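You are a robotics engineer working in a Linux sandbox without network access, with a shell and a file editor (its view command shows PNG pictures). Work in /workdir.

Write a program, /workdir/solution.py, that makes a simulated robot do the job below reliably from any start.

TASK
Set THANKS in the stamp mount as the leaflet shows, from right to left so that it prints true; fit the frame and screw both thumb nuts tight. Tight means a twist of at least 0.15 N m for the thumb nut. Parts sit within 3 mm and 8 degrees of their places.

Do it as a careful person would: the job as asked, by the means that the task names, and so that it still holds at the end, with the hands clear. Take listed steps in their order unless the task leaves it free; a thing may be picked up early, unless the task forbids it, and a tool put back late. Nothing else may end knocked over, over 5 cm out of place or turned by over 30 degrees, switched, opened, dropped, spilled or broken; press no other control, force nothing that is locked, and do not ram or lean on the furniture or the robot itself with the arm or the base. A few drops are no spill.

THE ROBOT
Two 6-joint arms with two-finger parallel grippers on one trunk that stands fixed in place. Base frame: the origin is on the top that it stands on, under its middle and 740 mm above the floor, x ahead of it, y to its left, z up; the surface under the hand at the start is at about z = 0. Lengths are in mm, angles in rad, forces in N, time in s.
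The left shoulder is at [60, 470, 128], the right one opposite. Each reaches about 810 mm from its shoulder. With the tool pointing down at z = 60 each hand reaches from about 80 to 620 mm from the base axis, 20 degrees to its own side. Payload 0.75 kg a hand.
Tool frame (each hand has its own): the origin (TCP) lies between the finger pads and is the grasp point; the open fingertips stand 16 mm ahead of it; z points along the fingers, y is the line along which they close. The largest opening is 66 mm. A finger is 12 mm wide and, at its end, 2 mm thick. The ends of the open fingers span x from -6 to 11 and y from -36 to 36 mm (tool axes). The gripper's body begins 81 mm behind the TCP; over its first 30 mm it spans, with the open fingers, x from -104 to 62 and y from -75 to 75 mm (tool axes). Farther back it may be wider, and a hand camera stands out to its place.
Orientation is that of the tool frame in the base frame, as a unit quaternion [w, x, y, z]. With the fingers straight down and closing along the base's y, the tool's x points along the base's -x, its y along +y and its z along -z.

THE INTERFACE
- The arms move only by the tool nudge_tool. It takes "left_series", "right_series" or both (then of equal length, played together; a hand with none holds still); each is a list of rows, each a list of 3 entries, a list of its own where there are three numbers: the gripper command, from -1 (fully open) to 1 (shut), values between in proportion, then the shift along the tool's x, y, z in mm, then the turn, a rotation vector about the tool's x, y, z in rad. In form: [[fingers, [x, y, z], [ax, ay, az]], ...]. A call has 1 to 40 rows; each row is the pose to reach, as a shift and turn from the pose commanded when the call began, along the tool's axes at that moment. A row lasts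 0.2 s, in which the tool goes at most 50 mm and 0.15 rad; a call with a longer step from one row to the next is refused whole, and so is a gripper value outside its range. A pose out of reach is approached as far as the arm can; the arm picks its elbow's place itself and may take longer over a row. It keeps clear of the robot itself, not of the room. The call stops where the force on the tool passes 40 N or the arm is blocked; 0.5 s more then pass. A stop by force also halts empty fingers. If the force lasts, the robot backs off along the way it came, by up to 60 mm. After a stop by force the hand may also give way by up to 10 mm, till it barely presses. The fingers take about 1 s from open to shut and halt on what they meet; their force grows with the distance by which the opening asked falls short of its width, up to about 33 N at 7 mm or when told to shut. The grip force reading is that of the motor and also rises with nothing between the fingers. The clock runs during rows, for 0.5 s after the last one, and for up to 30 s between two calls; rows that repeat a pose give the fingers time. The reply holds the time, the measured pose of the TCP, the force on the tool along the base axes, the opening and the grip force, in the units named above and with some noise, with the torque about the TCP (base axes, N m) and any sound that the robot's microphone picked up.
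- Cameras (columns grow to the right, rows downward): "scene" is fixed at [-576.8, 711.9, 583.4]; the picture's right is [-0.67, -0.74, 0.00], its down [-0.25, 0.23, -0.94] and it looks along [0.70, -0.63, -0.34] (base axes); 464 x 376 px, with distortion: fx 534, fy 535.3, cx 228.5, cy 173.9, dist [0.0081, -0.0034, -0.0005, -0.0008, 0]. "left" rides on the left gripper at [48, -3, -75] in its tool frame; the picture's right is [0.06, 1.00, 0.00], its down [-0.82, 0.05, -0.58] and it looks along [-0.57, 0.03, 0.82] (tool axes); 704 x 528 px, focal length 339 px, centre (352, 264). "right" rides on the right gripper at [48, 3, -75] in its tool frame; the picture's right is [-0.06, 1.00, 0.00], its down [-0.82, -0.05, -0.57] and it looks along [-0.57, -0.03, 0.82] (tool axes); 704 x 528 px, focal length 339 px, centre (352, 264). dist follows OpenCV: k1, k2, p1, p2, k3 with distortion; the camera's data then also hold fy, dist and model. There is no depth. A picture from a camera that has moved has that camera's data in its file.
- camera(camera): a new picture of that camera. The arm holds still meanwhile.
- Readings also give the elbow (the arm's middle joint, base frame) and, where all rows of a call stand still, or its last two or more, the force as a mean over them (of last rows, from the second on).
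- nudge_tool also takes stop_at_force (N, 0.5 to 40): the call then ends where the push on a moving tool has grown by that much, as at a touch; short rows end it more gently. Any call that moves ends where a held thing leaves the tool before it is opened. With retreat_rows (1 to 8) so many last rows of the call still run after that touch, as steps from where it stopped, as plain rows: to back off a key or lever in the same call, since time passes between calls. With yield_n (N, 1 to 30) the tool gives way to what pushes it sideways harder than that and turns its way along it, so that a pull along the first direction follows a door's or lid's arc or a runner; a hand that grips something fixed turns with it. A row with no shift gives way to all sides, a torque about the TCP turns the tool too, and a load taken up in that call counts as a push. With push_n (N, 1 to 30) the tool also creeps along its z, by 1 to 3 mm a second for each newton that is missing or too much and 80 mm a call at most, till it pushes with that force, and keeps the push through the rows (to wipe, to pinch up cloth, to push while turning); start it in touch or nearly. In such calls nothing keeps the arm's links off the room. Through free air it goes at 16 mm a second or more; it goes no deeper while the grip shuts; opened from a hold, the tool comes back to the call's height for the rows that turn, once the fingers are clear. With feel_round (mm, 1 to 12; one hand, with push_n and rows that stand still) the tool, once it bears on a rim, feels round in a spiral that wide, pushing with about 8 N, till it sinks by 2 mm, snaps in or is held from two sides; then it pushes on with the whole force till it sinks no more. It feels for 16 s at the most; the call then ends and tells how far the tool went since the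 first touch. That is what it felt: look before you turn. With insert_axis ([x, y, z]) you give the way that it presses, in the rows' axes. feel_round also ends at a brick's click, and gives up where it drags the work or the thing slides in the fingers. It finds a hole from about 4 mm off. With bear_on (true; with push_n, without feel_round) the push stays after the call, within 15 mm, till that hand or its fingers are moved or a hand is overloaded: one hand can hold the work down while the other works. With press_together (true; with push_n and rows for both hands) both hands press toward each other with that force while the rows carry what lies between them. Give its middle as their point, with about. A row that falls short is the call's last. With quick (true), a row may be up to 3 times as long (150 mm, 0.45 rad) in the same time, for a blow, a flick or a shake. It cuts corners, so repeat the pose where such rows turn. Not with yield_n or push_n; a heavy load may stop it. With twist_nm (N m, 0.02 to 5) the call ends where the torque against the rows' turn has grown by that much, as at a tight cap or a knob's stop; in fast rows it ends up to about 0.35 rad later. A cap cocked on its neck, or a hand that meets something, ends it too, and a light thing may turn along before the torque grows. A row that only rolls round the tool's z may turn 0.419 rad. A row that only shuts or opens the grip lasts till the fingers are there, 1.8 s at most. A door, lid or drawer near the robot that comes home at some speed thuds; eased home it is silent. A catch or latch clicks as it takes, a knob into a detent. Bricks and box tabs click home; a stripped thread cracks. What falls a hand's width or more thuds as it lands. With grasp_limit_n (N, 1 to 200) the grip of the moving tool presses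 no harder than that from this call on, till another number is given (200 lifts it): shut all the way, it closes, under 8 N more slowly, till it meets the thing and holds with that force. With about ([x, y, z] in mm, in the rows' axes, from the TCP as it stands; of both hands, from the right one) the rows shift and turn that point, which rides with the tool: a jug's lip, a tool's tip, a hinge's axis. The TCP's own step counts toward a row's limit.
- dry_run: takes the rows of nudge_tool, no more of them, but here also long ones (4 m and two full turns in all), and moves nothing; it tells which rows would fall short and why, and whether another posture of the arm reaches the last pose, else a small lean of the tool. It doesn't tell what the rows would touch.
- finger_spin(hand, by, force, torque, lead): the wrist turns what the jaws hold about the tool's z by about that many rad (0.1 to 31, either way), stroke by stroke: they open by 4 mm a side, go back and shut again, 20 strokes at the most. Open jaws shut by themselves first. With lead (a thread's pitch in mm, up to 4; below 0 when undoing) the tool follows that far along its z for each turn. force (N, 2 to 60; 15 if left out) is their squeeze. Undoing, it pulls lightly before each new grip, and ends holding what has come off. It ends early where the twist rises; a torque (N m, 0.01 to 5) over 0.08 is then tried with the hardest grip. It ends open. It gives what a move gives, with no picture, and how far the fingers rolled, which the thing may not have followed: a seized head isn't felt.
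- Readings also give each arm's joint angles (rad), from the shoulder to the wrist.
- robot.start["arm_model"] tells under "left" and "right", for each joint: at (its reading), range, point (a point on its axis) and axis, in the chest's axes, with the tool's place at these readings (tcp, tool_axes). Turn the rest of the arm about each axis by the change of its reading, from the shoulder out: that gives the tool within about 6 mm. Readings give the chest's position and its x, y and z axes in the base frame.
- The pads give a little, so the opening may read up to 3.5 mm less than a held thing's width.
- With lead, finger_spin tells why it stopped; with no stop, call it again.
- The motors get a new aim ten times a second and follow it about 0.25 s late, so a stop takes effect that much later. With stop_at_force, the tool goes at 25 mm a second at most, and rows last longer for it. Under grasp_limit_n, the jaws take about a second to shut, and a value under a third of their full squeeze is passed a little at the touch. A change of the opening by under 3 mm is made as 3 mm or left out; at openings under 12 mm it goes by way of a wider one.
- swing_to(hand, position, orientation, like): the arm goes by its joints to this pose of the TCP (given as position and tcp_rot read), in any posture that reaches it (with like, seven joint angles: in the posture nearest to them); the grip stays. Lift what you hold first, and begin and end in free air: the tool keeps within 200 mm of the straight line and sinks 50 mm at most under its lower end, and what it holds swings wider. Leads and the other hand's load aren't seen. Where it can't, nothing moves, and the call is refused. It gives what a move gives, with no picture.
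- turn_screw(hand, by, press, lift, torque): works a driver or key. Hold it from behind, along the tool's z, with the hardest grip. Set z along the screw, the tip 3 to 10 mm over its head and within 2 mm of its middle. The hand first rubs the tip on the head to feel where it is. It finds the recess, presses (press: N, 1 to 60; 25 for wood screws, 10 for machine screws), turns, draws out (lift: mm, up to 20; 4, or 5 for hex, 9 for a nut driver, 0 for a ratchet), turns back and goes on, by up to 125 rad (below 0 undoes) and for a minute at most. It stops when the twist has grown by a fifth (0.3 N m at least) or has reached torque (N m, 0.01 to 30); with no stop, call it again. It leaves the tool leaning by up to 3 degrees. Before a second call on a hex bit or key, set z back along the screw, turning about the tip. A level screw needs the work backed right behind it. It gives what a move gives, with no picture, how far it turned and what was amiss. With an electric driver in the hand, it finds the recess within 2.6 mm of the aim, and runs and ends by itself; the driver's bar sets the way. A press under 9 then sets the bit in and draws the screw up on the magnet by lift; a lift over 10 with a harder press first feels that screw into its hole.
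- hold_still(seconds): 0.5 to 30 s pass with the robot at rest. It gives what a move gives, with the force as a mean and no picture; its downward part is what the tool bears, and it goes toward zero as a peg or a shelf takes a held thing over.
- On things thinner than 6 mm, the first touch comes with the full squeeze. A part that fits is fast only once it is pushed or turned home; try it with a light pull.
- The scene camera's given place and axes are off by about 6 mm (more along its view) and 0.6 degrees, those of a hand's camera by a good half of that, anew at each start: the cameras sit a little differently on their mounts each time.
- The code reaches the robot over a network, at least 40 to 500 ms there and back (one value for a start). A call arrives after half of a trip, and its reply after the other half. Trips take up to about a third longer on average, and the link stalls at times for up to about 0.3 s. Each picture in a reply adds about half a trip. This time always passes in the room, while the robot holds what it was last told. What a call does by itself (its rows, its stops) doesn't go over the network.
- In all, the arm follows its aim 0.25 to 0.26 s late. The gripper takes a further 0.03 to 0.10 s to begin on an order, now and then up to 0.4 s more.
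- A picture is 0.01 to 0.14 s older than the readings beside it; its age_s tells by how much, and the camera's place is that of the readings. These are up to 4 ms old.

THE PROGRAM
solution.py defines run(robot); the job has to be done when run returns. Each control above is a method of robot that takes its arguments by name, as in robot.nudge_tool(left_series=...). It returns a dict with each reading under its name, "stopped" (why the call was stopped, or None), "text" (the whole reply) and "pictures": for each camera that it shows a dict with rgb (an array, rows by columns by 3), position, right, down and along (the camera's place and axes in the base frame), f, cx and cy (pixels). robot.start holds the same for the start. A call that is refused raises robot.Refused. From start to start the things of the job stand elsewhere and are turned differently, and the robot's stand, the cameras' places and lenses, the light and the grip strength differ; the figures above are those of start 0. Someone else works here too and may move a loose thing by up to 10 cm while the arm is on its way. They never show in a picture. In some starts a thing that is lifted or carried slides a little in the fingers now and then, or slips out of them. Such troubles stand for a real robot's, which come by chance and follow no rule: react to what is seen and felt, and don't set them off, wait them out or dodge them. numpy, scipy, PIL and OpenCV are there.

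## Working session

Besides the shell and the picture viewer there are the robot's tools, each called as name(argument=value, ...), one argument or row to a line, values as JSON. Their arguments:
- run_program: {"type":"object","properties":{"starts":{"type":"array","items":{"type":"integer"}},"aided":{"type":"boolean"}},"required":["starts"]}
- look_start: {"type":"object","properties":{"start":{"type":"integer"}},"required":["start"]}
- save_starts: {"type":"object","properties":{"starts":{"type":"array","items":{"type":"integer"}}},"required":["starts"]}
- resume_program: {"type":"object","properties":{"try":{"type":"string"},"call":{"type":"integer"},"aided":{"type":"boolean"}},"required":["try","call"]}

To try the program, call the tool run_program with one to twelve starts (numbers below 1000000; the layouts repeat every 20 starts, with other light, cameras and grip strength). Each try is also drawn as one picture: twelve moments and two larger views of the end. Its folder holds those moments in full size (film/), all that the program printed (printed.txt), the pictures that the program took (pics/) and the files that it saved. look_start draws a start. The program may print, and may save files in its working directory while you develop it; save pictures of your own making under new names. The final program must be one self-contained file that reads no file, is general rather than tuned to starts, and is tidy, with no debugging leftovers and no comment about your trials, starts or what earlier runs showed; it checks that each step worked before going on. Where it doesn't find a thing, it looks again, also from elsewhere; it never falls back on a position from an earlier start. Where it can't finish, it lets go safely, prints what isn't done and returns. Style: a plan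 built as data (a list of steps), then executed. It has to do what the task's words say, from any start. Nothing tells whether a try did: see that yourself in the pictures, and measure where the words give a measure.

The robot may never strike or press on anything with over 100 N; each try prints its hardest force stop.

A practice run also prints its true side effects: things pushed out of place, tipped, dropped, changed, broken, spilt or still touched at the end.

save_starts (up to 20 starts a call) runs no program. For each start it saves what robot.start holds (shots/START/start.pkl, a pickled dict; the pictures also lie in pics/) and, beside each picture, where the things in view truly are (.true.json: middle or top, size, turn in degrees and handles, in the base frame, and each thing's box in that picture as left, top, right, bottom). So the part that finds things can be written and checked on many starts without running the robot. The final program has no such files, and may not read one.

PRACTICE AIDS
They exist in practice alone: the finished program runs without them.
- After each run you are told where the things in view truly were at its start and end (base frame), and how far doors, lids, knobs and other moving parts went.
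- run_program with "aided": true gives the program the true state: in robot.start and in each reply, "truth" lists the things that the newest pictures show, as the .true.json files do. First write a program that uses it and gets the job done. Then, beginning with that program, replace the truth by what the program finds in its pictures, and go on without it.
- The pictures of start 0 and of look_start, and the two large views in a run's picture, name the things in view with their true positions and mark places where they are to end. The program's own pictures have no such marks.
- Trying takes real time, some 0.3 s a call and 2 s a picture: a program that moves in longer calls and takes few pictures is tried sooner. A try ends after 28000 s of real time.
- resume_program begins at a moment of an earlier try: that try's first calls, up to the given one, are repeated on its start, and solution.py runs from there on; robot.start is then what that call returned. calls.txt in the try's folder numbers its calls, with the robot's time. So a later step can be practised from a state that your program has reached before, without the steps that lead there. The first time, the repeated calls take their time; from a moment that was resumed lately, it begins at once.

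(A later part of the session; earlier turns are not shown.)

```bash
cd /workdir && python3 dev/build.py --final && cat src/a_geom.py src/b_shapes.py src/c_sight.py
```

```text
1699 lines
"""Sets THANKS in the stamp mount from right to left, fits the frame and screws both thumb nuts tight.

The hands' cameras find each thing by fitting its edges, and the mount and the fingers calibrate the arms. PLAN, at the
end of this file, lists the steps. Each step checks its own result, and one that fails is cleared up and done again.
"""
import itertools
from collections import Counter
from contextlib import suppress

import cv2
import numpy as np
from scipy.ndimage import maximum_filter
from scipy.optimize import linear_sum_assignment
from scipy.spatial.transform import Rotation


class Trouble(Exception):
    """A step did not go as it should."""


# ---------------------------------------------------------------- geometry (mm, rad, 4 x 4 poses)

def spin(vector):
    return cv2.Rodrigues(np.asarray(vector, float))[0]


def turn_between(a, b):
    """The rotation vector that takes the axes of pose a to those of pose b."""
    return Rotation.from_matrix(b[:3, :3] @ a[:3, :3].T).as_rotvec()


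def pose(position=(0, 0, 0), axes=np.eye(3)):
    result = np.eye(4)
    result[:3, :3], result[:3, 3] = axes, position
    return result


def upright(position, yaw):
    return pose(position, spin((0, 0, yaw)))


def yaw_of(place):
    return np.arctan2(place[1, 0] - place[0, 1], place[0, 0] + place[1, 1])


def tilt_of(place):
    return np.arccos(np.clip(place[2, 2], -1, 1))


def moved(place, shift=(0, 0, 0), turn=(0, 0, 0)):
    """The pose shifted and turned about its own origin, along the outer axes."""
    return pose(place[:3, 3] + shift, spin(turn) @ place[:3, :3])


def raised(place, height):
    return moved(place, (0, 0, height))


def at_height(place, z):
    return raised(place, z - place[2, 3])


def apart(a, b):
    return norm(a[:2, 3] - b[:2, 3])


def pointing_down(position, yaw):
    return pose(position, spin((0, 0, yaw)) @ DOWN)


def difference(a, b):
    """How pose b lies in the axes of pose a, as shift and rotation vector."""
    step = inverse(a) @ b
    return np.r_[step[:3, 3], turn_between(np.eye(4), step)]


def carry(place, points):
    return np.asarray(points, float) @ place[:3, :3].T + place[:3, 3]


def unit(vectors):
    return vectors / np.maximum(np.linalg.norm(vectors, axis=-1, keepdims=True), 1e-9)


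def grid(*axes):
    return np.array(list(itertools.product(*axes)), float)


def around(reach, step):
    return np.arange(-int(reach / step), int(reach / step) + 1) * step


inverse, norm = np.linalg.inv, np.linalg.norm
DOWN = np.diag([-1.0, 1.0, -1.0])
UP = np.array([0.0, 0.0, 1.0])
STILL = np.eye(4)


# ---------------------------------------------------------------- the things, as edges that a camera can see

def line(a, b, step, side=(0, 0, 0)):
    """Points along an edge, with its direction and the side from which it shows (zero: any)."""
    a, b = np.array(a, float), np.array(b, float)
    count = max(1, int(norm(b - a) / step))
    points = a + np.arange(1, count + 1)[:, None] / (count + 1) * (b - a)
    return points, np.tile(unit(b - a), (count, 1)), np.tile(np.array(side, float), (count, 1))


def loop(corners, z, step, shows=0):
    """A level, anticlockwise outline; with shows 1 only its near walls count, with -1 only its far ones."""
    return [line((*a, z), (*b, z), step, shows * np.array([b[1] - a[1], a[0] - b[0], 0]))
            for a, b in zip(corners, np.roll(corners, -1, axis=0))]


def oblong(x, y):
    return np.array([(-x, -y), (x, -y), (x, y), (-x, y)])


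def ring(radius, count, middle=(0, 0)):
    angles = np.arange(count) * 2 * np.pi / count
    return middle + radius / np.cos(np.pi / count) * np.stack([np.cos(angles), np.sin(angles)], axis=1)


def posts(corners, low, high, step):
    return [line((*corner, low), (*corner, high), step) for corner in corners]


def box(x, y, low, high):
    return (-x, -y, low), (x, y, high)


class Shape:
    """Edges in a thing's own axes, and the solid boxes that hide some of them, each with its pose."""

    def __init__(self, edges, solids=(), poses=None):
        self.points, self.tangents, self.sides = (np.vstack(part) for part in zip(*edges))
        self.solids = np.array(solids, float).reshape(-1, 2, 3)
        self.poses = np.tile(STILL, (len(self.solids), 1, 1)) if poses is None else poses

    def shown(self, eye):
        return ((self.sides * (eye - self.points)).sum(1) >= 0) & ~self.hides(self.points, eye, -0.1)

    def hides(self, points, eye, margin):
        local = (np.vstack([eye, points]) - self.poses[:, None, :3, 3]) @ self.poses[:, :3, :3]
        points, rays = local[:, 1:], local[:, :1] - local[:, 1:] + 1e-6
        a = (self.solids[:, :1] - margin - points) / rays
        b = (self.solids[:, 1:] + margin - points) / rays
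        enter, leave = np.minimum(a, b).max(2), np.maximum(a, b).min(2)
        return ((enter < leave) & (leave > 0) & (enter < 1)).any(0)


def joined(parts):
    """One shape made of several, each with its place."""
    edges = [(carry(place, shape.points), shape.tangents @ place[:3, :3].T, shape.sides @ place[:3, :3].T)
             for shape, place in parts]
    return Shape(edges, np.vstack([shape.solids for shape, _ in parts]),
                 np.vstack([place @ shape.poses for shape, place in parts]))


# Outlines of the raised letters as seen from above, in tenths of a mm; a letter's top points along its block's y.
LETTERS = {name: [np.reshape(part, (-1, 2)) / 10 for part in parts] for name, parts in {
    "T": [[-73, 39, -24, 39, -24, -80, 24, -80, 24, 39, 73, 39, 73, 80, -73, 80]],
    "H": [[-73, -80, -26, -80, -26, -20, 26, -20, 26, -80, 73, -80, 73, 80, 26, 80, 26, 22, -26, 22, -26, 80, -73, 80]],
    "A": [[-73, -80, -29, -80, -22, -58, 22, -58, 29, -80, 73, -80, 25, 80, -25, 80], [0, 33, 14, -21, -14, -21]],
    "N": [[-73, -80, -32, -80, 29, -4, 29, -80, 73, -80, 73, 80, 32, 80, -29, 4, -29, 80, -73, 80]],
    "K": [[-24, 13, -73, -80, -22, -80, 7, -24, 29, -43, 29, -80, 73, -80, 73, 80, 29, 80, 29, 13, -19, 80, -73, 80]],
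    "S": [[40, 73, 5, 80, -22, 78, -50, 68, -64, 52, -69, 29, -27, 27, -14, 41, 6, 44, 20, 36, 6, 25, -44, 12,
           -66, -3, -73, -27, -66, -53, -48, -72, -15, -80, 20, -79, 48, -71, 66, -53, 73, -26, 29, -23, 17, -38,
           -6, -43, -23, -33, -10, -23, 38, -11, 61, 3, 70, 25, 64, 54]],
    "O": [[-22, 79, -50, 66, -67, 41, -73, 0, -67, -41, -50, -66, -22, -79, 22, -79, 50, -66, 67, -41, 73, 0,
           67, 41, 50, 66, 22, 79],
          [0, 43, 16, 38, 27, 20, 27, -20, 16, -38, 0, -43, -16, -38, -27, -20, -27, 20, -16, 38]],
    "U": [[-73, 80, -73, -25, -61, -58, -38, -74, 0, -81, 38, -74, 61, -58, 73, -25, 73, 80, 26, 80, 26, -22,
           17, -36, 0, -42, -17, -36, -26, -22, -26, 80]],
}.items()}
LETTER_TOP = 28.4
BLOCK_WIDTH = 19.0
MOUNT_TOP, RECESS_FLOOR, RECESS_END = 25.2, 17.7, 57.9
STUD_Y, STUD_TOP = 92.0, 40.1
FRAME_THICKNESS, FRAME_SEAT, REST_HEIGHT, NUT_HEIGHT = 4.0, 25.7, 12.0, 11.0
LEAFLET_HALF, LEAFLET_LEAN, LEAFLET_DEPTH = 210.0, 0.565, 195.0
NUT_SEAT = FRAME_SEAT + FRAME_THICKNESS


def block_shape(outlines, with_wood):
    foot, body, edges = oblong(9.5, 15), oblong(9.5, 11), []
    for outline in outlines:
        edges += loop(outline, LETTER_TOP, 1.3, -1) + loop(outline, 26, 1.3, 1)
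    if with_wood:
        edges += loop(foot, 1.6, 2) + loop(foot, 8, 2)[::2] + loop(body, 23.8, 2.5) + loop(oblong(8.5, 9.7), 26, 2.5)
        edges += posts(foot, 1.6, 8, 2) + posts(body, 8, 23.8, 2)
        edges += [line((*a, 8), (*b, 8), 1.5) for a, b in zip(foot, body)]
    return Shape(edges, [box(9.5, 15, 1.6, 8), box(9.5, 11, 1.6, 23.8), box(8.5, 9.7, 1.6, 26)])


def walls(outer, inner, low, high):
    """The four solid boxes round an oblong opening."""
    (x, y), (u, v) = outer, inner
    return [((-x, -y, low), (-u, y, high)), ((u, -y, low), (x, y, high)),
            ((-x, -y, low), (x, -v, high)), ((-x, v, low), (x, y, high))]


def mount_shape(with_plate):
    edges = loop(oblong(25, 108), MOUNT_TOP, 3) + loop(oblong(15.5, RECESS_END), MOUNT_TOP, 2.5)
    for y in (-STUD_Y, STUD_Y):
        edges += loop(ring(2.45, 12, (0, y)), STUD_TOP, 9)
    solids = [box(40, 133, 0, 9.4), box(25, 108, 0, RECESS_FLOOR), *walls((25, 108), (15.5, RECESS_END), 0, MOUNT_TOP)]
    if with_plate:
        edges += loop(oblong(40, 133), 9.4, 4) + loop(oblong(40, 133), 0, 6)
        for screw in oblong(25, 121):
            edges += loop(ring(3.6, 8, screw), 10.4, 9)
    return Shape(edges, solids)


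def frame_shape():
    top = FRAME_THICKNESS
    edges = loop(oblong(21, 106), top, 3) + loop(oblong(11.8, 58.2), top, 3) + loop(oblong(21, 106), 0, 6, 1)
    for y in (-STUD_Y, STUD_Y):
        edges += loop(ring(3.4, 12, (0, y)), top, 9)
    return Shape(edges, walls((21, 106), (11.8, 58.2), 0, top - 0.3))


def nut_shape():
    edges = loop(ring(12.2, 48), NUT_HEIGHT, 9) + loop(ring(3.25, 20), NUT_HEIGHT, 9) + loop(ring(12.8, 48), 0, 9, 1)
    underside = loop(ring(12.8, 48), 0, 9) + loop(ring(3.25, 20), 0, 9)
    edges += [(points, tangents, sides - UP) for points, tangents, sides in underside]
    turns = np.array([upright((0, 0, 0), yaw) for yaw in np.arange(6) * np.pi / 6])
    return Shape(edges, [box(11.8, 3.2, 0, NUT_HEIGHT)] * 6, turns)


def leaflet_shape():
    left, right, up = np.array([(0, LEAFLET_HALF, 0), (0, -LEAFLET_HALF, 0), (120 * LEAFLET_LEAN, 0, 120)])
    return Shape([line(left, right, 8), line(left, left + up, 3), line(right, right + up, 3)])


def finger_shape(opening):
    """The straight edges of both fingers' silhouettes, in the tool's axes."""
    edges = [((-2.0, 0, 14.7), (-23.0, 5.9, -42.4)), ((-0.9, -0.15, 15.87), (7.2, -0.05, 16.24)),
             ((8.6, 2.6, 14.7), (16.0, 19.4, -23.1))]
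    return Shape([line(*(np.add(ends, (0, opening / 2, 0)) * (1, side, 1)), step)
                  for side in (-1, 1) for ends, step in zip(edges, (1.7, 0.8, 1.4))])


# Corners of the solids that a finger and its carriage hide in the picture, in the tool's axes, with the jaws shut.
FINGER_HULLS = [[(-1.5, 0, 16), (8.3, 0, 16.3), (8.4, 2.4, 15.5), (17.5, 22.7, -30.5), (17.5, 4.9, -30.5),
                 (-27, 7, -53), (-27, 45, -53)],
                [(26, 16, -39), (26, 70, -39), (-10, 16, -60), (-10, 70, -60)]]
SHAPES = {name: block_shape(outlines, True) for name, outlines in LETTERS.items()}
SHAPES.update(frame=frame_shape(), nut=nut_shape(), mount=mount_shape(True), body=mount_shape(False))
FITTED_SHAPES = {**SHAPES, **{name: block_shape(outlines, False) for name, outlines in LETTERS.items()}}


# ---------------------------------------------------------------- fitting shapes to pictures

def solve(residuals, start, rounds, robust=0, scale=1.0):
    """Gauss-Newton; the first robust residuals lose weight beyond scale. Gives the solution and its information."""
    x = np.array(start, float)
    for _ in range(rounds):
        r = residuals(x)
        jacobian = np.stack([(residuals(x + 1e-5 * e) - r) / 1e-5 for e in np.eye(len(x))], axis=1)
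        weights = np.r_[1 / (1 + (r[:robust] / scale) ** 2), np.ones(len(r) - robust)]
        information = jacobian.T @ (weights[:, None] * jacobian)
        x -= np.linalg.solve(information, jacobian.T @ (weights * r))
    return x, information


def sample(image, pixels):
    pixels = pixels.astype(np.float32)
    return cv2.remap(image, pixels[..., 0], pixels[..., 1], cv2.INTER_CUBIC, borderMode=cv2.BORDER_REPLICATE)


def edge_field(image, blur):
    """The thin edges of a picture, each as the cosine and sine of twice its normal's angle, spread by blur."""
    gx, gy = (cv2.Sobel(image, cv2.CV_32F, *order) for order in ((1, 0), (0, 1)))
    strongest = (gx ** 2 + gy ** 2).argmax(2)[..., None]
    light = cv2.GaussianBlur(image.mean(2), (0, 0), 2) + 20
    gx, gy = (np.take_along_axis(g, strongest, 2)[..., 0] / light for g in (gx, gy))
    edges = cv2.Canny((gx * 1000).astype(np.int16), (gy * 1000).astype(np.int16), 120, 240, L2gradient=True) > 0
    angle = 2 * np.arctan2(gy, gx)
    return cv2.GaussianBlur(np.dstack([np.cos(angle), np.sin(angle)]) * edges[..., None], (0, 0), blur) * blur * 2.5


class Fit:
    """Where a shape was found, and how many of its edge points in sight lie on edges of the picture."""

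    def __init__(self, place, hits, in_sight, information):
        self.place, self.hits, self.in_sight, self.information = place, hits, in_sight, information
        self.share = hits / max(in_sight, 1)

    def sound(self, share=0.6, hits=30):
        return self.share >= share and self.hits >= hits


class View:
    """One picture of a hand's camera, and the joints with which it was taken."""

    def __init__(self, hand, picture, joints, opening):
        self.hand, self.joints, self.opening = hand, joints, opening
        self.image = cv2.GaussianBlur(picture["rgb"].astype(np.float32) * hand.white, (0, 0), 0.7)
        self.focal, self.centre = picture["f"], np.array([picture["cx"], picture["cy"]]) - 0.5
        self.covers = []
        self.update()

    def update(self):
        """Takes over the hand's newest calibration."""
        self.tool = self.hand.true_pose(self.joints)
        self.camera = self.tool @ self.hand.eye
        fingers = np.zeros(self.image.shape[:2], np.uint8)
        for side, hull in itertools.product((-1, 1), FINGER_HULLS):
            corners = self.project(carry(self.tool, np.add(hull, (0, self.opening / 2, 0)) * (1, side, 1)))
            cv2.fillConvexPoly(fingers, cv2.convexHull(corners.round().astype(np.int32)), 1)
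        self.free = cv2.dilate(fingers, np.ones((7, 7), np.uint8)) == 0
        self.free[:3] = self.free[-3:] = self.free[:, :3] = self.free[:, -3:] = False

    def project(self, points):
        local = (points - self.camera[:3, 3]) @ self.camera[:3, :3]
        return self.focal * local[..., :2] / np.maximum(local[..., 2:], 1) + self.centre

    def ground(self, pixel, z):
        ray = self.camera[:3, :3] @ np.r_[(pixel - self.centre) / self.focal, 1]
        return self.camera[:3, 3] + ray * (z - self.camera[2, 3]) / min(ray[2], -1e-3)

    def index(self, pixels):
        limit = np.array(self.free.shape[::-1]) - 1
        whole = np.clip(pixels.round(), 0, limit).astype(int)
        return whole[..., 1], whole[..., 0]

    def sees(self, points):
        return self.free[self.index(self.project(points))]

    def shown_size(self, shape, place):
        """How much of the shape is in sight, and how near."""
        return self.sees(carry(place, shape.points)).mean() ** 2 / norm(place[:3, 3] - self.camera[:3, 3])

    def outline(self, shape, place):
        """The shape's points that face the camera and that no other thing hides, with their pixels and normals."""
        eye = self.camera[:3, 3]
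        shown = shape.shown(carry(inverse(place), eye))
        for cover, where in self.covers:
            if cover is not shape:
                shown &= ~cover.hides(carry(inverse(where) @ place, shape.points), carry(inverse(where), eye), 0.8)
        points = shape.points[shown]
        pixels = self.project(carry(place, points))
        along = unit(self.project(carry(place, points + 0.1 * shape.tangents[shown])) - pixels)
        return points, pixels, along[:, ::-1] * (1, -1)

    def nearest_edges(self, pixels, normals, reach):
        """How far along each normal the best edge lies, and whether there is one."""
        steps = np.arange(-reach - 1, reach + 1.01, 0.5)
        across = pixels[:, None] + steps[:, None] * normals[:, None]
        along = (normals[:, ::-1] * (1, -1))[:, None]
        profile = sum(sample(self.image, across + k * along) for k in (-1.5, 0, 1.5)) / 3
        slope = norm(profile[:, 2:] - profile[:, :-2], axis=2) / (profile.mean((1, 2))[:, None] + 20)
        before, here, after = slope[:, :-2], slope[:, 1:-1], slope[:, 2:]
        steps = steps[2:-2]
        merit = here * (here >= np.maximum(before, after)) * (here > 0.03) * np.exp(-(steps / reach) ** 2)
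        best = np.arange(len(pixels)), merit.argmax(1)
        bend = np.minimum(before[best] - 2 * here[best] + after[best], -1e-9)
        return steps[best[1]] + 0.25 * (before[best] - after[best]) / bend, merit[best] > 0

    def refine(self, shape, guess, slack, reaches=(5, 3, 2), axes=np.eye(3), masked=True):
        """Draws the shape onto the nearest edges. slack: how far off the guess may be, in shift and turn along axes."""
        def placed(x):
            return moved(guess, axes @ x[:3], axes @ x[3:])

        x = np.zeros(6)
        for reach in reaches:
            points, pixels, normals = self.outline(shape, placed(x))
            inside = self.free[self.index(pixels)] if masked else (abs(pixels - self.centre) < self.centre - 3).all(1)
            if inside.sum() < 12:
                return Fit(guess, 0, 0, None)
            offsets, found = self.nearest_edges(pixels[inside], normals[inside], reach)
            points, pixels, normals = (part[inside][found] for part in (points, pixels, normals))
            targets = pixels + offsets[found, None] * normals

            def misses(x):
                return ((self.project(carry(placed(x), points)) - targets) * normals).sum(1)

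            noise = 0.3 * reach
            x, information = solve(lambda x: np.r_[misses(x) / noise, x / slack], x, 2, len(points), 0.7)
        return Fit(placed(x), int((abs(misses(x)) < 0.7).sum()), int(inside.sum()), information)

    def agreement(self, shape, guess, offsets, field, axes=np.eye(3)):
        """How well the shape lies on the field's edges when the guess is shifted and turned by each row of offsets."""
        points, _, normals = self.outline(shape, guess)
        stride = len(points) // 150 + 1
        arms, normals = points[::stride] @ guess[:3, :3].T, normals[::stride]
        wanted = stride * np.stack([normals[:, 0] ** 2 - normals[:, 1] ** 2, 2 * normals.prod(1)], axis=1)
        scores = []
        for rows in np.array_split(offsets, len(offsets) // 2000 + 1):
            turned = arms @ Rotation.from_rotvec(rows[:, 3:] @ axes.T).as_matrix().transpose(0, 2, 1)
            pixels = self.project(turned + guess[:3, 3] + rows[:, None, :3] @ axes.T)
            scores.append((field[self.index(pixels)] * wanted).sum((1, 2)))
        return np.concatenate(scores)

    def search(self, shape, guess, offsets, blur, slack, axes=np.eye(3)):
        """Tries the guess at each row of offsets, refines the most promising, and gives the best."""
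        scores = self.agreement(shape, guess, offsets, edge_field(self.image, blur) * self.free[..., None], axes)
        starts = [guess] + [moved(guess, axes @ row[:3], axes @ row[3:]) for row in offsets[np.argsort(-scores)[:6]]]
        fits = [self.refine(shape, start, slack, (2 * blur + 1, blur + 1, 2, 2), axes) for start in starts]
        return max(fits, key=lambda fit: fit.hits * (1 - 0.005 * norm((fit.place - guess)[:3, 3])))
```

```bash
cd /workdir && cat src/e_find.py src/g_bench.py
```

```text
# ---------------------------------------------------------------- finding the things

def tints(image):
    """How far each pixel leans to red (above 0) or brass (below 0), and how warm its colour is."""
    red, green, blue = image.transpose(2, 0, 1)
    light = image.mean(2) + 8
    return ((red + blue) / 2 - green) / light, (red - blue) / light


def normalised(patches):
    flat = patches.reshape(*patches.shape[:-2], -1)
    return unit(flat - flat.mean(-1, keepdims=True))


def letter_patterns():
    """Each letter at each of LETTER_YAWS, half a mm a pixel, drawn about its centre of area; and those centres."""
    patterns, centres = [], []
    for outlines in LETTERS.values():
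        areas = [cv2.moments(outline.astype(np.float32)) for outline in outlines]
        signs = [1] + [-1] * (len(areas) - 1)
        total = [sum(sign * area[key] for sign, area in zip(signs, areas)) for key in ("m10", "m01", "m00")]
        centres.append(np.array([total[0], total[1], 0]) / total[2])
        for yaw in LETTER_YAWS:
            drawing = np.zeros((196, 196), np.float32)
            turned = [(outline - centres[-1][:2]) @ spin((0, 0, yaw))[:2, :2].T for outline in outlines]
            cv2.fillPoly(drawing, [(outline[:, ::-1] * 8 + 97.5).round().astype(np.int32) for outline in turned], 1)
            patterns.append(cv2.resize(cv2.GaussianBlur(drawing, (0, 0), 5), (49, 49), interpolation=cv2.INTER_AREA))
    return normalised(np.array(patterns)), dict(zip(LETTERS, centres))


LETTER_YAWS = np.arange(72) * 2 * np.pi / 72
PATTERNS, INK_CENTRES = letter_patterns()


def patch(view, image, middle, reach, step):
    """The picture as it lies on a level plane round a point; rows run along x and columns along y."""
    steps = around(reach, step)
    points = middle + grid(steps, steps, [0]).reshape(len(steps), len(steps), 3)
    return sample(image, view.project(points)), view.sees(points)


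def blobs(view, kind):
    """The middle and the number of pixels of each patch of brass, for nuts, or else of the letters' red."""
    lean, warmth = tints(view.image)
    mask = np.uint8((lean < -0.13) & (warmth > 0.75) if kind == "nut" else lean > 0.22)
    if kind == "nut":
        mask = cv2.morphologyEx(mask, cv2.MORPH_CLOSE, np.ones((5, 5)))
    _, _, stats, middles = cv2.connectedComponentsWithStats(mask * view.free)
    return [(middle, pixels) for middle, pixels in zip(middles[1:], stats[1:, cv2.CC_STAT_AREA]) if pixels >= 25]


def level_blobs(view, kind, z, smallest, largest):
    """The middles, taken at height z, of the patches that are seen steeply and whose area lies in that range."""
    eye = view.camera[:3, 3]
    for middle, pixels in blobs(view, kind):
        point, a, b = (view.ground(middle + step, z) for step in ((0, 0), (1, 0), (0, 1)))
        area = pixels * norm(np.cross(a - point, b - point))
        if smallest < area < largest and norm(point - eye) < 1.85 * (eye[2] - z):
            yield point


class Sighting:
    """A loose thing seen in one picture: for each kind that it may be, how well that fits and how it would lie."""

    def __init__(self, view, point, scores, places):
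        self.view, self.point, self.scores, self.places = view, point, scores, places


def sightings(view):
    lean, _ = tints(view.image)
    found = []
    for point in level_blobs(view, "letter", LETTER_TOP - 0.7, 70, 380):
        wide, seen = patch(view, np.clip(lean, 0, 0.6) * view.image.mean(2) ** 0.5, point, 13.5, 0.5)
        if seen[8:-8, 8:-8].all():
            shifted = np.lib.stride_tricks.sliding_window_view(wide, (49, 49))
            match = (normalised(shifted).reshape(49, -1) @ PATTERNS.T).reshape(7, 7, len(LETTERS), -1)
            scores, places = {}, {}
            for k, letter in enumerate(LETTERS):
                i, j, turn = np.unravel_index(match[:, :, k].argmax(), (7, 7, len(LETTER_YAWS)))
                scores[letter] = match[i, j, k, turn]
                ink = upright((point[0] + (i - 3) / 2, point[1] + (j - 3) / 2, 0), LETTER_YAWS[turn])
                places[letter] = ink @ pose(-INK_CENTRES[letter])
            found.append(Sighting(view, point, scores, places))
    for point in level_blobs(view, "nut", 6.5, 400, 1100):
        if patch(view, lean, point, 10, 5)[1].all():
            fit = view.refine(SHAPES["nut"], pose((point[0], point[1], 0)), (4, 4, 0.5, 0.005, 0.005, 0.001))
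            found.append(Sighting(view, point, {"nut": fit.share}, {"nut": fit.place}))
    return found


# For each kind of thing: the middle of its coloured part, and the turns from upright with which it may have fallen.
MARKS = {**dict.fromkeys(LETTERS, (LETTER_TOP - 1) * UP), "nut": NUT_HEIGHT / 2 * UP}
TILTS = np.array([-1.85, -1.57, -1.25, -0.85, -0.42, 0.42, 0.85, 1.25, 1.57, 1.85])
LIES = dict.fromkeys(LETTERS, np.vstack([grid([0], [0, *TILTS], [0]), grid(TILTS, [0], [0])]))
LIES.update(nut=grid([0], (0, 0.35, 0.7, 1.1, np.pi / 2), [0]))


def fit_to_all(shape, place, views):
    """The mean of the places at which the views show the shape; they disagree by some mm, but little in turn."""
    for turning, reaches in ((0.1, (9, 6, 4)), (0.06, (6, 4, 3)), (0.04, (5, 3, 2)), (0.01, (5, 3, 2, 2))):
        fits = [view.refine(shape, place, (2.5, 2.5, 1.5, turning, turning, turning), reaches) for view in views]
        steps = [difference(place, fit.place) for fit in fits]
        step = np.average(steps, axis=0, weights=[fit.hits + 1 for fit in fits])
        place = place @ pose(step[:3], spin(step[3:]))
    return Fit(place, sum(fit.hits for fit in fits), sum(fit.in_sight for fit in fits), None)


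def find_fallen(kind, views, seen_in, pixel):
    """Fits the thing to all views, lying in any way and at any height, with its coloured part at that pixel of one."""
    shape, fields = SHAPES[kind], [edge_field(view.image, 2.5) * view.free[..., None] for view in views]
    middle, square, guesses = seen_in.ground(pixel, 20), grid(around(8, 2), around(8, 2), [0]), []
    for lie, yaw in itertools.product(LIES[kind], np.arange(24) * np.pi / 12):
        guess = upright(middle, yaw) @ pose(axes=spin(lie)) @ pose(-MARKS[kind])
        lowest = middle[2] - carry(guess, shape.points)[:, 2].min()
        shifts = np.vstack([seen_in.ground(pixel, lowest + z) - middle + square for z in range(0, 52, 4)])
        maps = [view.agreement(shape, guess, np.c_[shifts, shifts * 0], field) for view, field in zip(views, fields)]
        scores = sum(each + 3 * maximum_filter(each.reshape(-1, 9, 9), (1, 3, 3)).ravel() for each in maps)
        guesses.append((scores.max(), moved(guess, shifts[scores.argmax()])))
    guesses.sort(key=lambda guess: -guess[0])
    return max((fit_to_all(shape, place, views) for _, place in guesses[:30]), key=lambda fit: fit.hits * fit.share)


# ---------------------------------------------------------------- what stands where

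WORD = "THANKS"
NUTS = ("first nut", "second nut")
CLEAR_HEIGHT = 90.0
POLE_ROOM = 170.0
# How well a thing has to match a picture to be taken for a letter, or a nut, beyond doubt.
SURE_LETTER, SURE_NUT = 0.88, 0.5
PARK = {"left": (270, 330, 250), "right": (270, -330, 250)}
# Tours over the table: for each hand, the tool's yaw and the points from which it looks.
TOURS = [
    {"left": (-np.pi / 2, grid([310], range(300, 50, -60), [230])),
     "right": (np.pi / 2, grid([310], range(-440, -50, 55), [230]))},
    {"left": (0.0, grid([160, 260, 360], [120], [200])),
     "right": (0.0, np.vstack([grid([160, 260, 360], [-120], [200]), grid([400, 310, 220], [-300], [200])]))},
]


def kind_of(name):
    return "nut" if name in NUTS else name


class Bench:
    """The hands, where the things were last seen or got lost, and how the fitted ones lie in the mount's axes."""

    def __init__(self, robot):
        self.robot = robot
        self.hands = [Hand(robot, name) for name in ("left", "right")]
        self.places, self.traces, self.fitted = {"pole": STILL}, {}, {}
        self.load, self.done = None, set()

    def set_back(self, hand, tool):
        """The pose shifted until the gripper can turn clear of the robot's pole, and in front of the leaflet."""
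        ahead = [np.sqrt(max(0, POLE_ROOM ** 2 - y * y)) - x for x, y, _ in carry(tool, [(0, 0, 0), hand.wrist])]
        tool = moved(tool, (max(0, *ahead), 0, 0))
        if "leaflet" not in self.places:
            return tool
        leaflet, toward = self.places["leaflet"], unit((hand.pivots[0] - tool[:3, 3]) * (1, 1, 0))
        excess = (inverse(leaflet) @ tool)[0, 3] + 45
        return moved(tool, toward * max(excess, 0) / max(-toward @ leaflet[:3, 0], 0.3))

    def cross(self, hand, goal, **options):
        """Goes to above goal over the top of everything, and round the pole and the leaflet."""
        hand.rise(CLEAR_HEIGHT, speed=120)
        start, end = hand.tool, at_height(goal, max(CLEAR_HEIGHT, goal[2, 3]))
        ways = [self.set_back(hand, tool) for tool in (start, end) if apart(self.set_back(hand, tool), tool) > 1]
        hand.move(*ways, end, **options)

    def park(self, hand):
        self.cross(hand, pointing_down(PARK[hand.name], 0), opening=WIDEST)

    def travel(self, hand, goal, **options):
        """Goes to above goal, once the other hand is out of the way."""
        for other in self.hands:
            if other is not hand and norm(other.tool[:3, 3] - PARK[other.name]) > 30:
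                self.park(other)
        self.cross(hand, goal, **options)

    def tour(self, stations):
        views = []
        for hand in self.hands:
            yaw, points = stations[hand.name]
            for point in points:
                self.travel(hand, pointing_down(point, yaw), opening=WIDEST)
                views.append(hand.look())
        return views

    def calibrate(self, views):
        """Finds the mount, and by it and the fingers how the hands truly stand."""
        fingers, sights = [], []
        for hand in self.hands:
            own = [view for view in views if view.hand is hand]
            balance_white(hand, own)
            fingers += sum((observe_fingers(view) for view in own[-4:]), [])
            if not any(observation.hand is hand for observation in fingers):
                raise Trouble(f"the {hand.name} camera did not find its fingers")
        adjust(self.hands, fingers, STILL)
        for hand in self.hands:
            for view in reversed([view for view in views if view.hand is hand]):
                view.update()
                fit = find_mount(view)
                if fit.sound(0.75, 200):
                    sights += observe_mount(view, fit.place, (3, 2))
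                    mount = upright((*fit.place[:2, 3], 0), yaw_of(fit.place))
                    break
            else:
                raise Trouble(f"the {hand.name} camera did not find the mount")
        for reaches in ((6, 4, 3, 2), (3, 2, 2)):
            mount = adjust(self.hands, fingers + sights, mount)
            for view in views:
                view.update()
            sights = sum((observe_mount(view, mount, reaches) for view in views), [])
        self.places["mount"] = adjust(self.hands, fingers + sights, mount)
        for view in views:
            view.update()
        note('mount', self.places["mount"], truth('mount'), len(fingers), len(sights))  #dev
        for hand in self.hands: note(hand.name, (hand.offsets * 1000).round(), dd(difference(hand.given_eye, hand.eye)), [round(norm(o.misses(self.places["mount"])), 1) for o in fingers + sights if o.hand is hand])  #dev

    def survey(self):
        views = []
        for stations in TOURS:
            views += self.tour(stations)
            try:
                self.calibrate(views)
            except Trouble as trouble:
                print(f"Looking again: {trouble}")
                continue
            self.places["leaflet"] = find_leaflet(views, self.places["mount"])
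            self.take_stock(views)
            self.note_frame(views)
            return
        raise Trouble("the hands cannot take their bearings")

    def take_stock(self, views):
        """Notes where the blocks and nuts stand that the pictures show, and gives their names."""
        groups = []
        seen = [sighting for view in views for sighting in sightings(view) if self.is_loose(sighting)]
        for sighting in sorted(seen, key=lambda s: norm(s.point - s.view.camera[:3, 3])):
            same = [group for group in groups
                    if group[0].scores.keys() == sighting.scores.keys() and norm(group[0].point - sighting.point) < 14]
            if same:
                same[0].append(sighting)
            else:
                groups.append([sighting])
        names = [name for name in (*LETTERS, *NUTS) if name not in self.fitted]
        merits = np.zeros((len(groups), len(names)))
        for (k, group), (n, name) in itertools.product(enumerate(groups), enumerate(names)):
            scores = {kind: np.mean([sighting.scores[kind] for sighting in group[:3]]) for kind in group[0].scores}
            score = scores.get(kind_of(name), 0)
            sure = score > (SURE_NUT if name in NUTS else SURE_LETTER) and score == max(scores.values())
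            away = {other: apart(pose(group[0].point), self.places[other]) for other in names if other in self.places}
            if sure or score > 0.5 and name not in away and min(away.values(), default=99) > 15:
                merits[k, n] = score - 0.0003 * away.get(name, 300)
        found = {names[n]: groups[k][0].places[kind_of(names[n])]
                 for k, n in zip(*linear_sum_assignment(merits, maximize=True)) if merits[k, n] > 0}
        for name in found: (name in self.places and apart(self.places[name], found[name]) < 8) or note('found', name, found[name], merits[:, names.index(name)].max(), truth(name))  #dev
        self.places.update(found)
        return set(found)

    def note_frame(self, views):
        frame = find_frame(views, self.places["mount"], self.places["leaflet"]) if views else None
        note('frame', frame, truth('frame'))  #dev
        if frame is not None:
            self.places["frame"] = frame
            if frame[2, 3] > REST_HEIGHT / 2:
                self.places["rest"] = upright((*frame[:2, 3], 0), yaw_of(frame))

    def on_mount(self, point):
        return (abs(carry(inverse(self.places["mount"]), point)[:2]) < (36, 129)).all()

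    def is_printed(self, view, point):
        return gaps(np.linspace(point, view.camera[:3, 3], 60), "leaflet", self.places["leaflet"]).min() < -16

    def is_loose(self, sighting):
        """Whether it is near enough the work to belong to it, and neither on the mount nor printed on the leaflet."""
        point = sighting.point
        near = (TABLE[0] < point[:2]).all() and (point[:2] < TABLE[1]).all()
        return near and not self.on_mount(point) and not self.is_printed(sighting.view, point)
```

```bash
cd /workdir && cat src/h_plan.py src/i_carry.py
```

```text
# ---------------------------------------------------------------- choosing grasps

class Grip:
    """A way to hold a thing: the tool's pose in its axes, its width in the fingers, and whether it can be fitted so."""

    def __init__(self, cost, grasp, width, final):
        self.cost, self.grasp, self.width, self.final, self.opening = cost, grasp, width, final, width + 11


ALONG, ACROSS, ALL_ROUND = (0, np.pi), (-np.pi / 2, np.pi / 2), np.arange(12) * np.pi / 6
# Leans of the tool against a thing's own axes: for one that stands, lies on its side, or lies upside down.
ROLLS = (0, -0.06, 0.06, -0.11, 0.11, -0.16, 0.16)
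STANDING = (0, -0.08, 0.08, -0.16, 0.16, -0.26, 0.26, 0.38, 0.5, 0.6, 0.68)
RIGHTING, OVERTURNING = (-0.9, -1.0, -1.12, -1.25, -1.4, -1.57, -1.8), (-2.5, -2.6)


def grips(height, width, yaws, final_lean, cost=0.0, pitches=STANDING):
    """Grips from above, upright and leaning, with the fingertips at that height on the thing."""
    def grip(yaw, roll, pitch):
        tips = pointing_down((0, 0, height + 3 * abs(pitch)), yaw) @ pose(axes=spin((roll, pitch, 0)))
        final = max(abs(roll), abs(pitch)) <= final_lean
        return Grip(cost + 12 * abs(roll) + 4 * abs(pitch), tips @ pose(-FINGERTIP), width, final)

    return list(itertools.starmap(grip, itertools.product(yaws, ROLLS, pitches)))


GRIPS = dict.fromkeys(LETTERS, grips(11.5, 22, ALONG, 0.3) + grips(11.5, BLOCK_WIDTH, ACROSS, -1) +
                      grips(13, 22, ALONG, -1, 0, RIGHTING) + grips(11, BLOCK_WIDTH, ACROSS, -1, 0, RIGHTING))
GRIPS["frame"] = grips(-7, 42, ACROSS, 0.1) + grips(-3, 42, ACROSS, 0.1, 0.8) + grips(1, 42, ACROSS, 0.1, 1.6)
GRIPS["nut"] = (grips(2.2, 26, ALL_ROUND, 0) + grips(2.2, 26, ALONG, -1, 0, RIGHTING) +
                grips(-2, 26, ALONG, -1, 0, OVERTURNING))
# What each thing takes up, as upright prisms: middle in y, half length in x and y, rounding beyond that, top.
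BULK = dict.fromkeys(LETTERS, [(0, 9.5, 15, 0, 8), (0, 9.5, 11, 0, LETTER_TOP)])
BULK.update(nut=[(0, 0, 0, 13, NUT_HEIGHT)], frame=[(0, 21, 106, 0, FRAME_THICKNESS)],
            rest=[(0, 8, 80, 0, REST_HEIGHT), (-66, 28, 7, 0, REST_HEIGHT), (66, 28, 7, 0, REST_HEIGHT)],
            mount=[(0, 40, 133, 0, 9.4), (0, 25, 108, 0, MOUNT_TOP),
                   (-STUD_Y, 0, 0, 3, STUD_TOP), (STUD_Y, 0, 0, 3, STUD_TOP)],
            pole=[(0, 0, 0, 53, 42), (0, 0, 0, 46, 68), (0, 0, 0, 32, 108), (0, 0, 0, 22, 160)])
RELAY_COST, POOR_SIGHT_COST = 1.2, 0.3
STEEPEST = 0.82


def finger_points(opening):
    """Points on the outside of the fingers, in the tool's axes."""
    side, across, up = grid((-1, 1), (0, 0.5, 1), (0, 4, 8, 12, 17, 24, 32, 42, 54)).T
    return np.c_[-1.5 - 0.37 * up + across * (9.8 + 0.57 * up), side * (opening / 2 + 2.5 + 0.55 * up), 16 - up]


def body_points():
    """Points round the gripper's body and the wrist, in the tool's axes."""
    half = np.array([(62, 40), (30, 75), (-35, 75), (-70, 55), (-104, 35)])
    rim = np.vstack([half, half[::-1] * (1, -1)])
    levels = [(rim, -81), (rim, -111), (rim * 0.8, -160)]
    return np.vstack([np.c_[corners, np.full(len(rim), z)] for corners, z in levels] +
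                     [edge[0] for corners, z in levels for edge in loop(corners, z, 25)])


BODY_POINTS = body_points()


def gaps(points, name, place):
    """How far each point is from the thing."""
    local = carry(inverse(place), points)
    if name == "leaflet":
        x, y, z = local.T
        before = (LEAFLET_LEAN * z - x) / np.hypot(1, LEAFLET_LEAN)
        return np.max([before, abs(y) - LEAFLET_HALF - 8, x - LEAFLET_DEPTH], axis=0) - 6
    y, half_x, half_y, rounding, top = np.array(BULK[kind_of(name)], float).T
    beyond = np.stack([abs(local[:, :1]) - half_x, abs(local[:, 1:2] - y) - half_y])
    beside = norm(np.maximum(beyond, 0), axis=0) + np.minimum(beyond.max(0), 0) - rounding
    return np.maximum(beside, local[:, 2:] - top).min(1)


def tipped(name, place, grasp):
    """The upright place, or where the tool would lean too far for that, the thing on its edge, ready to tip onto it."""
    back, points = -(place @ grasp)[:3, 2], SHAPES[kind_of(name)].points
    place = moved(place, turn=max(0, np.arccos(min(back[2], 1)) - STEEPEST) * unit(np.cross(back, UP)))
    return raised(place, points[:, 2].min() - (points @ place[2, :3]).min())


class Move:
    """A way to take a thing: the hand, its grip, and where it can put the thing, if at its goal."""

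    def __init__(self, cost, hand, grip, seat):
        self.cost, self.hand, self.grip, self.seat = cost, hand, grip, seat


class Planner(Bench):
    def seats(self, name):
        """The places, in the mount's axes, at which the thing may end."""
        if name == "frame":
            return [upright((0, 0, FRAME_SEAT), yaw) for yaw in (0, np.pi)]
        if name in NUTS:
            seats = [upright((0, y, NUT_SEAT), yaw) for y in (-STUD_Y, STUD_Y) for yaw in ALL_ROUND]
            taken = [self.places[other] for other in self.fitted if other in NUTS and other != name]
            return [seat for seat in seats if all(apart(self.places["mount"] @ seat, nut) > 20 for nut in taken)]
        y = (WORD.index(name) + 0.5) * BLOCK_WIDTH - RECESS_END
        return [upright((0, y, RECESS_FLOOR), -np.pi / 2)]

    def crowding(self, name, hand, tool, grip):
        """A cost that grows as the hand comes near anything but the named thing."""
        fingers = carry(tool, np.vstack([finger_points(grip.opening), finger_points(grip.width)]))
        body = carry(tool, BODY_POINTS)
        points = np.vstack([fingers, body])
        room = min(gaps(points, other, place).min() for other, place in self.places.items() if other != name)
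        way_in = np.linspace(0, 1, 6)[:, None, None] * (self.set_back(hand, tool) - tool)[:3, 3] + body + 40 * UP
        room = min(room, body[:, 2].min() - 8, gaps(way_in.reshape(-1, 3), "leaflet", self.places["leaflet"]).min())
        return 0.02 * max(0, 15 - room) + 0.3 * max(0, 4 - room) + 1.5 * max(0, -room, 0.5 - fingers[:, 2].min())

    @staticmethod
    def serves(hand, tool):
        return hand.reaches(tool) and hand.reaches(at_height(tool, CLEAR_HEIGHT))

    def seat_for(self, name, hand, grip):
        """A seat to which the hand can bring the thing in that grip."""
        mount = self.places["mount"]
        tools = [(seat, mount @ seat @ grip.grasp) for seat in self.seats(name) if grip.final]
        tools = [(seat, tool) for seat, tool in tools
                 if abs(tool[:3, 0] @ mount[:3, 1]) > 0.9 and hand.may_reach(at_height(tool, CLEAR_HEIGHT))]
        tools.sort(key=lambda pair: abs(hand.joints_for(pair[1])[5]))
        return next((seat for seat, tool in tools if self.serves(hand, tool)), None)

    def choose(self, name, place, worst=14.0):
        """The cheapest way to take the thing from that place."""
        best = Move(worst, None, None, None)
        for grip in sorted(GRIPS[kind_of(name)], key=lambda grip: grip.cost):
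            if grip.cost >= best.cost:
                break
            tool = place @ grip.grasp
            for hand in filter(lambda hand: hand.may_reach(tool), reversed(self.hands)):
                cost = grip.cost + self.crowding(name, hand, tool, grip)
                if cost < best.cost and self.serves(hand, tool):
                    seat = self.seat_for(name, hand, grip)
                    if seat is None:
                        cost += RELAY_COST
                    elif name in LETTERS and (seat @ grip.grasp)[1, 0] < 0:
                        cost += POOR_SIGHT_COST
                    if cost < best.cost:
                        best = Move(cost, hand, grip, seat)
        return best

    def relay_place(self, name, hand, grip, grasp):
        """A free place on the table from which the thing can be brought to its seat, or else the one it came from."""
        spots = grid(np.arange(120, 420, 12), np.arange(-160, 160, 12), [0])
        room = np.min([gaps(spots, other, place) for other, place in self.places.items() if other != name], axis=0)
        far = [norm(spots[:, :2] - each.pivots[0, :2], axis=1) for each in self.hands]
        own = far[self.hands.index(hand)]
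        badness = np.maximum(far[1] - 545, 0) + np.maximum(own - 555, 0) + 3 * np.maximum(45 - room, 0)
        best = (8.0, self.places[name])
        for k in np.argsort(badness + 0.01 * norm(spots - hand.tool[:3, 3], axis=1))[:120:4]:
            for place in (upright(spots[k], yaw) for yaw in ALL_ROUND):
                tool = tipped(name, place, grasp) @ grasp
                cost = 0.01 * badness[k] + self.crowding(name, hand, tool, grip)
                if room[k] > 24 and cost < best[0] and self.serves(hand, tool):
                    onward = self.choose(name, place, min(best[0] - cost, RELAY_COST))
                    if onward.seat is not None:
                        best = (cost + onward.cost, tipped(name, place, grasp))
            if best[0] < 0.2:
                break
        return best[1]


# ---------------------------------------------------------------- taking, carrying and putting down

class Load:
    """The thing in a hand, the way in which it was to be taken, and the tool's pose in its axes as last seen."""

    def __init__(self, name, move, grasp):
        self.name, self.hand, self.grip, self.seat, self.grasp = name, move.hand, move.grip, move.seat, grasp

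    @property
    def place(self):
        return self.hand.tool @ inverse(self.grasp)

    def move(self, *places, **options):
        self.hand.move(*(place @ self.grasp for place in places), **options)


def holds(hand, grip):
    return -4.5 < hand.opening - grip.width < 1.5


def alike(name, place, other):
    """The same place, turned as near to other as the thing's symmetry allows."""
    if name in NUTS:
        return place @ upright((0, 0, 0), yaw_of(inverse(place) @ other))
    if name in ("H", "N", "frame") and place[:3, 0] @ other[:3, 0] < 0:
        return place @ upright((0, 0, 0), np.pi)
    return place


# How far each kind of thing is sought from where it should lie in the fingers, and how freely it is then fitted.
IN_FINGERS = dict.fromkeys(LETTERS, (grid(around(6, 1), around(3, 1), np.arange(-4, 11, 2), [0], around(0.1, 0.1), [0]),
                                     (3, 1.5, 1.5, 0.04, 0.08, 0.04)))
IN_FINGERS.update(frame=(IN_FINGERS["T"][0], (3, 1.5, 1.5, 0.004, 0.04, 0.02)),
                  nut=(grid(around(4, 1), around(2, 1), np.arange(-2, 7), [0], [0], [0]),
                       (3, 1.5, 1, 0.004, 0.008, 0.002)))
ON_TABLE = dict.fromkeys(LETTERS, (3, 3, 1, 0.008, 0.008, 0.1))
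ON_TABLE.update(nut=(3, 3, 0.2, 0.002, 0.002, 0.001))


class Carrier(Planner):
    def spot(self, name, view):
        """Fits the loose thing in a picture taken near it. Tells whether it is there, and notes it as lost if not."""
        kind, known = kind_of(name), self.places[name]
        in_view = self.take_stock([view])
        if name == "frame" or known[2, 3] > 4 or tilt_of(known) > 0.15:
            view.covers = [(self.stamp("mount"), self.places["mount"])]
            offsets = grid(around(6, 1.5), around(6, 1.5), around(3, 3), [0], [0], around(0.045, 0.015))
            tilting = 0.04 if tilt_of(known) > 0.15 else 0.01
            fit = view.search(SHAPES[kind], known, offsets, 2.0, (3, 3, 1.5, tilting, tilting, 0.05))
            there = fit.sound(0.7, 100) if name == "frame" else fit.sound(0.5, 20)
        else:
            fit = view.refine(SHAPES[kind], self.places[name], ON_TABLE[kind])
            there = name in in_view and fit.sound(0.5 if name in NUTS else 0.62)
        note('spot', name, fit.place, fit.hits, fit.share, there, truth(name))  #dev
        self.places[name] = alike(name, fit.place, known)
        if not there:
            self.lose(name, known)
        return there

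    def lose(self, name, place):
        self.places.pop(name, None)
        self.traces[name] = place[:3, 3] * (1, 1, 0)

    def approach(self, name):
        """Brings a hand over the thing and sees it there. Gives the way to take it."""
        for _ in range(6):
            self.look_for(name)
            known = self.places[name]
            move = self.choose(name, known)
            if move.hand is None:
                self.lose(name, known)
                raise Trouble(f"no hand can get at {name}")
            note('approach', name, move.hand.name, move.cost, known @ move.grip.grasp, 'direct' if move.seat is not None else 'relay')  #dev
            self.travel(move.hand, known @ move.grip.grasp, opening=WIDEST)
            move.hand.move(raised(known @ move.grip.grasp, 42), speed=120)
            if self.spot(name, move.hand.look()):
                place = self.places[name]
                cost = self.crowding(name, move.hand, place @ move.grip.grasp, move.grip)
                if apart(known, place) < 9 and norm(turn_between(known, place)) < 0.2 and cost < move.cost + 1:
                    return move
        raise Trouble(f"{name} does not show where it was seen")

    def look_for(self, name):
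        """Finds the thing if it is lost: first round where it was, then anywhere on the table."""
        if name not in self.places and name in self.traces:
            self.look_round(name, self.traces.pop(name))
        for stations in TOURS:
            if name not in self.places:
                views = self.tour(stations)
                self.take_stock(views)
                if name == "frame":
                    self.note_frame(views)
        if name not in self.places:
            raise Trouble(f"{name} is not to be found")

    def lookouts(self, name, point):
        """Hands and their poses from which the point shows well, each from another side."""
        hands = sorted(self.hands, key=lambda hand: norm(point - hand.pivots[0]))
        x, y, _ = point - hands[0].pivots[0]
        shifts = sorted(grid(around(160, 40), around(160, 40), [0]), key=norm)
        for yaw in np.arctan2(y, x) + np.array([0, 1.9, -1.9]):
            for hand, shift in itertools.product(hands, shifts):
                goal = pointing_down(point + shift + 125 * UP, yaw) @ pose((25, 0, 0))
                right, down, ahead = carry(inverse(goal @ hand.eye), point)
                if abs(right) < 0.6 * ahead and -0.5 * ahead < down < -0.15 * ahead and hand.may_reach(goal):
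                    if self.crowding(name, hand, goal, GRIPS["nut"][0]) < 0.2 and hand.reaches(goal):
                        yield hand, goal
                        break

    def strays(self, name, view, point):
        """The patches of the thing's colour near the point that no other thing accounts for."""
        others = [carry(place, MARKS[kind_of(other)])
                  for other, place in self.places.items() if kind_of(other) in MARKS]
        for pixel, size in blobs(view, kind_of(name)):
            own = all(norm(view.ground(pixel, mark[2]) - mark) > 13 for mark in others)
            if own and norm(view.ground(pixel, 15) - point) < 140 and not self.is_printed(view, view.ground(pixel, 10)):
                yield size, view, pixel

    def look_round(self, name, point):
        """Looks closely for a thing that may have fallen over, or onto something."""
        views = []
        for hand, goal in self.lookouts(name, point):
            self.travel(hand, goal, opening=WIDEST)
            views.append(hand.look())
            if name in self.take_stock(views[-1:]) and self.spot(name, views[-1]):
                return
        if name == "frame":
            return self.note_frame(views)
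        strays = [stray for view in views for stray in self.strays(name, view, point)]
        for _, view, pixel in sorted(strays, key=lambda stray: -stray[0])[:3]:
            fit = find_fallen(kind_of(name), views, view, pixel)
            note('fallen', name, len(views), len(strays), fit.place, fit.hits, fit.share, carry(fit.place, 14 * UP), truth(name))  #dev
            if fit.sound(0.5, 50):
                self.places[name] = fit.place
                return

    def take(self, name):
        move = self.approach(name)
        hand, grip = move.hand, move.grip
        goal = self.places[name] @ grip.grasp
        hand.move(raised(goal, 24), speed=80, opening=grip.opening)
        error = hand.settle(goal, (1.5, 2.2, 1.5), speed=50)
        load = Load(name, move, inverse(self.places[name]) @ hand.tool)
        if (abs(error[:3]) < 3.2).all():
            hand.set_jaws(0)
        note('take', name, dd(error), hand.opening, TRACE.last[hand.name + '_grasp_force'])  #dev
        if not holds(hand, grip):
            raise Trouble(f"the grasp on {name} missed")
        self.load = load
        return load

    def inspect_load(self, load):
        """Sees how the thing lies in the fingers. Gives the picture."""
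        view, shape = load.hand.look(), SHAPES[kind_of(load.name)]
        view.covers = [(self.stamp("mount"), self.places["mount"])]
        guess, (offsets, slack) = load.place, IN_FINGERS[kind_of(load.name)]
        fit = view.search(shape, guess, offsets, 2.0, slack, view.tool[:3, :3])
        note('held', load.name, dd(difference(guess, fit.place)), fit.hits, fit.share, fit.place, truth(load.name), load.hand.opening)  #dev
        if not holds(load.hand, load.grip) or not fit.sound(0.5):
            raise Trouble(f"{load.name} is not in the fingers as it should be")
        load.grasp = inverse(fit.place) @ view.tool
        view.covers = [(shape, fit.place)]
        return view

    def stamp(self, base, without=None):
        """The shape of the mount, or of its body alone, with the parts fitted so far."""
        parts = [(FITTED_SHAPES[kind_of(name)], place) for name, place in self.fitted.items() if name != without]
        return joined([(SHAPES[base], STILL), *parts])

    @staticmethod
    def lower(load, place, step):
        """Lowers the thing toward place in steps so short that it never presses hard. Gives how far above it stops."""
        gap = aim = load.place[2, 3] - place[2, 3]
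        for _ in range(40):
            deepest = max(gap - step - 1.5, -2.0)
            aim = max(min(aim, gap) - step, deepest)
            load.move(raised(place, aim), speed=25, pressing=True)
            before, gap = gap, load.place[2, 3] - place[2, 3]
            note('  lower', dd(difference(place, load.place)), force(load.hand)[0], truth(load.name))  #dev
            if gap < 0.7 or before - gap < 0.6 and aim == deepest:
                break
        return gap

    def let_go(self, load):
        self.load = None
        load.hand.set_jaws(load.grip.opening - 2)
        load.hand.rise(CLEAR_HEIGHT, speed=80)

    def put_down(self, load):
        """Puts the thing down where it can be taken better."""
        if load.name != "frame":
            place = self.relay_place(load.name, load.hand, load.grip, load.grasp)
        elif "rest" in self.places:
            place = alike("frame", raised(self.places["rest"], REST_HEIGHT), load.place)
        else:
            place = self.places["frame"]
        note('relay', place, place @ load.grasp)  #dev
        self.travel(load.hand, place @ load.grasp)
        load.move(raised(place, 32), speed=100)
        with suppress(Trouble):
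            self.inspect_load(load)
        load.move(raised(place, 6), speed=60)
        self.lower(load, place, 3.2)
        standing = upright((*load.place[:2, 3], place[2, 3] * (load.name == "frame")), yaw_of(load.place))
        self.places[load.name] = load.place if tilt_of(place) > 1.2 else standing
        self.let_go(load)
```

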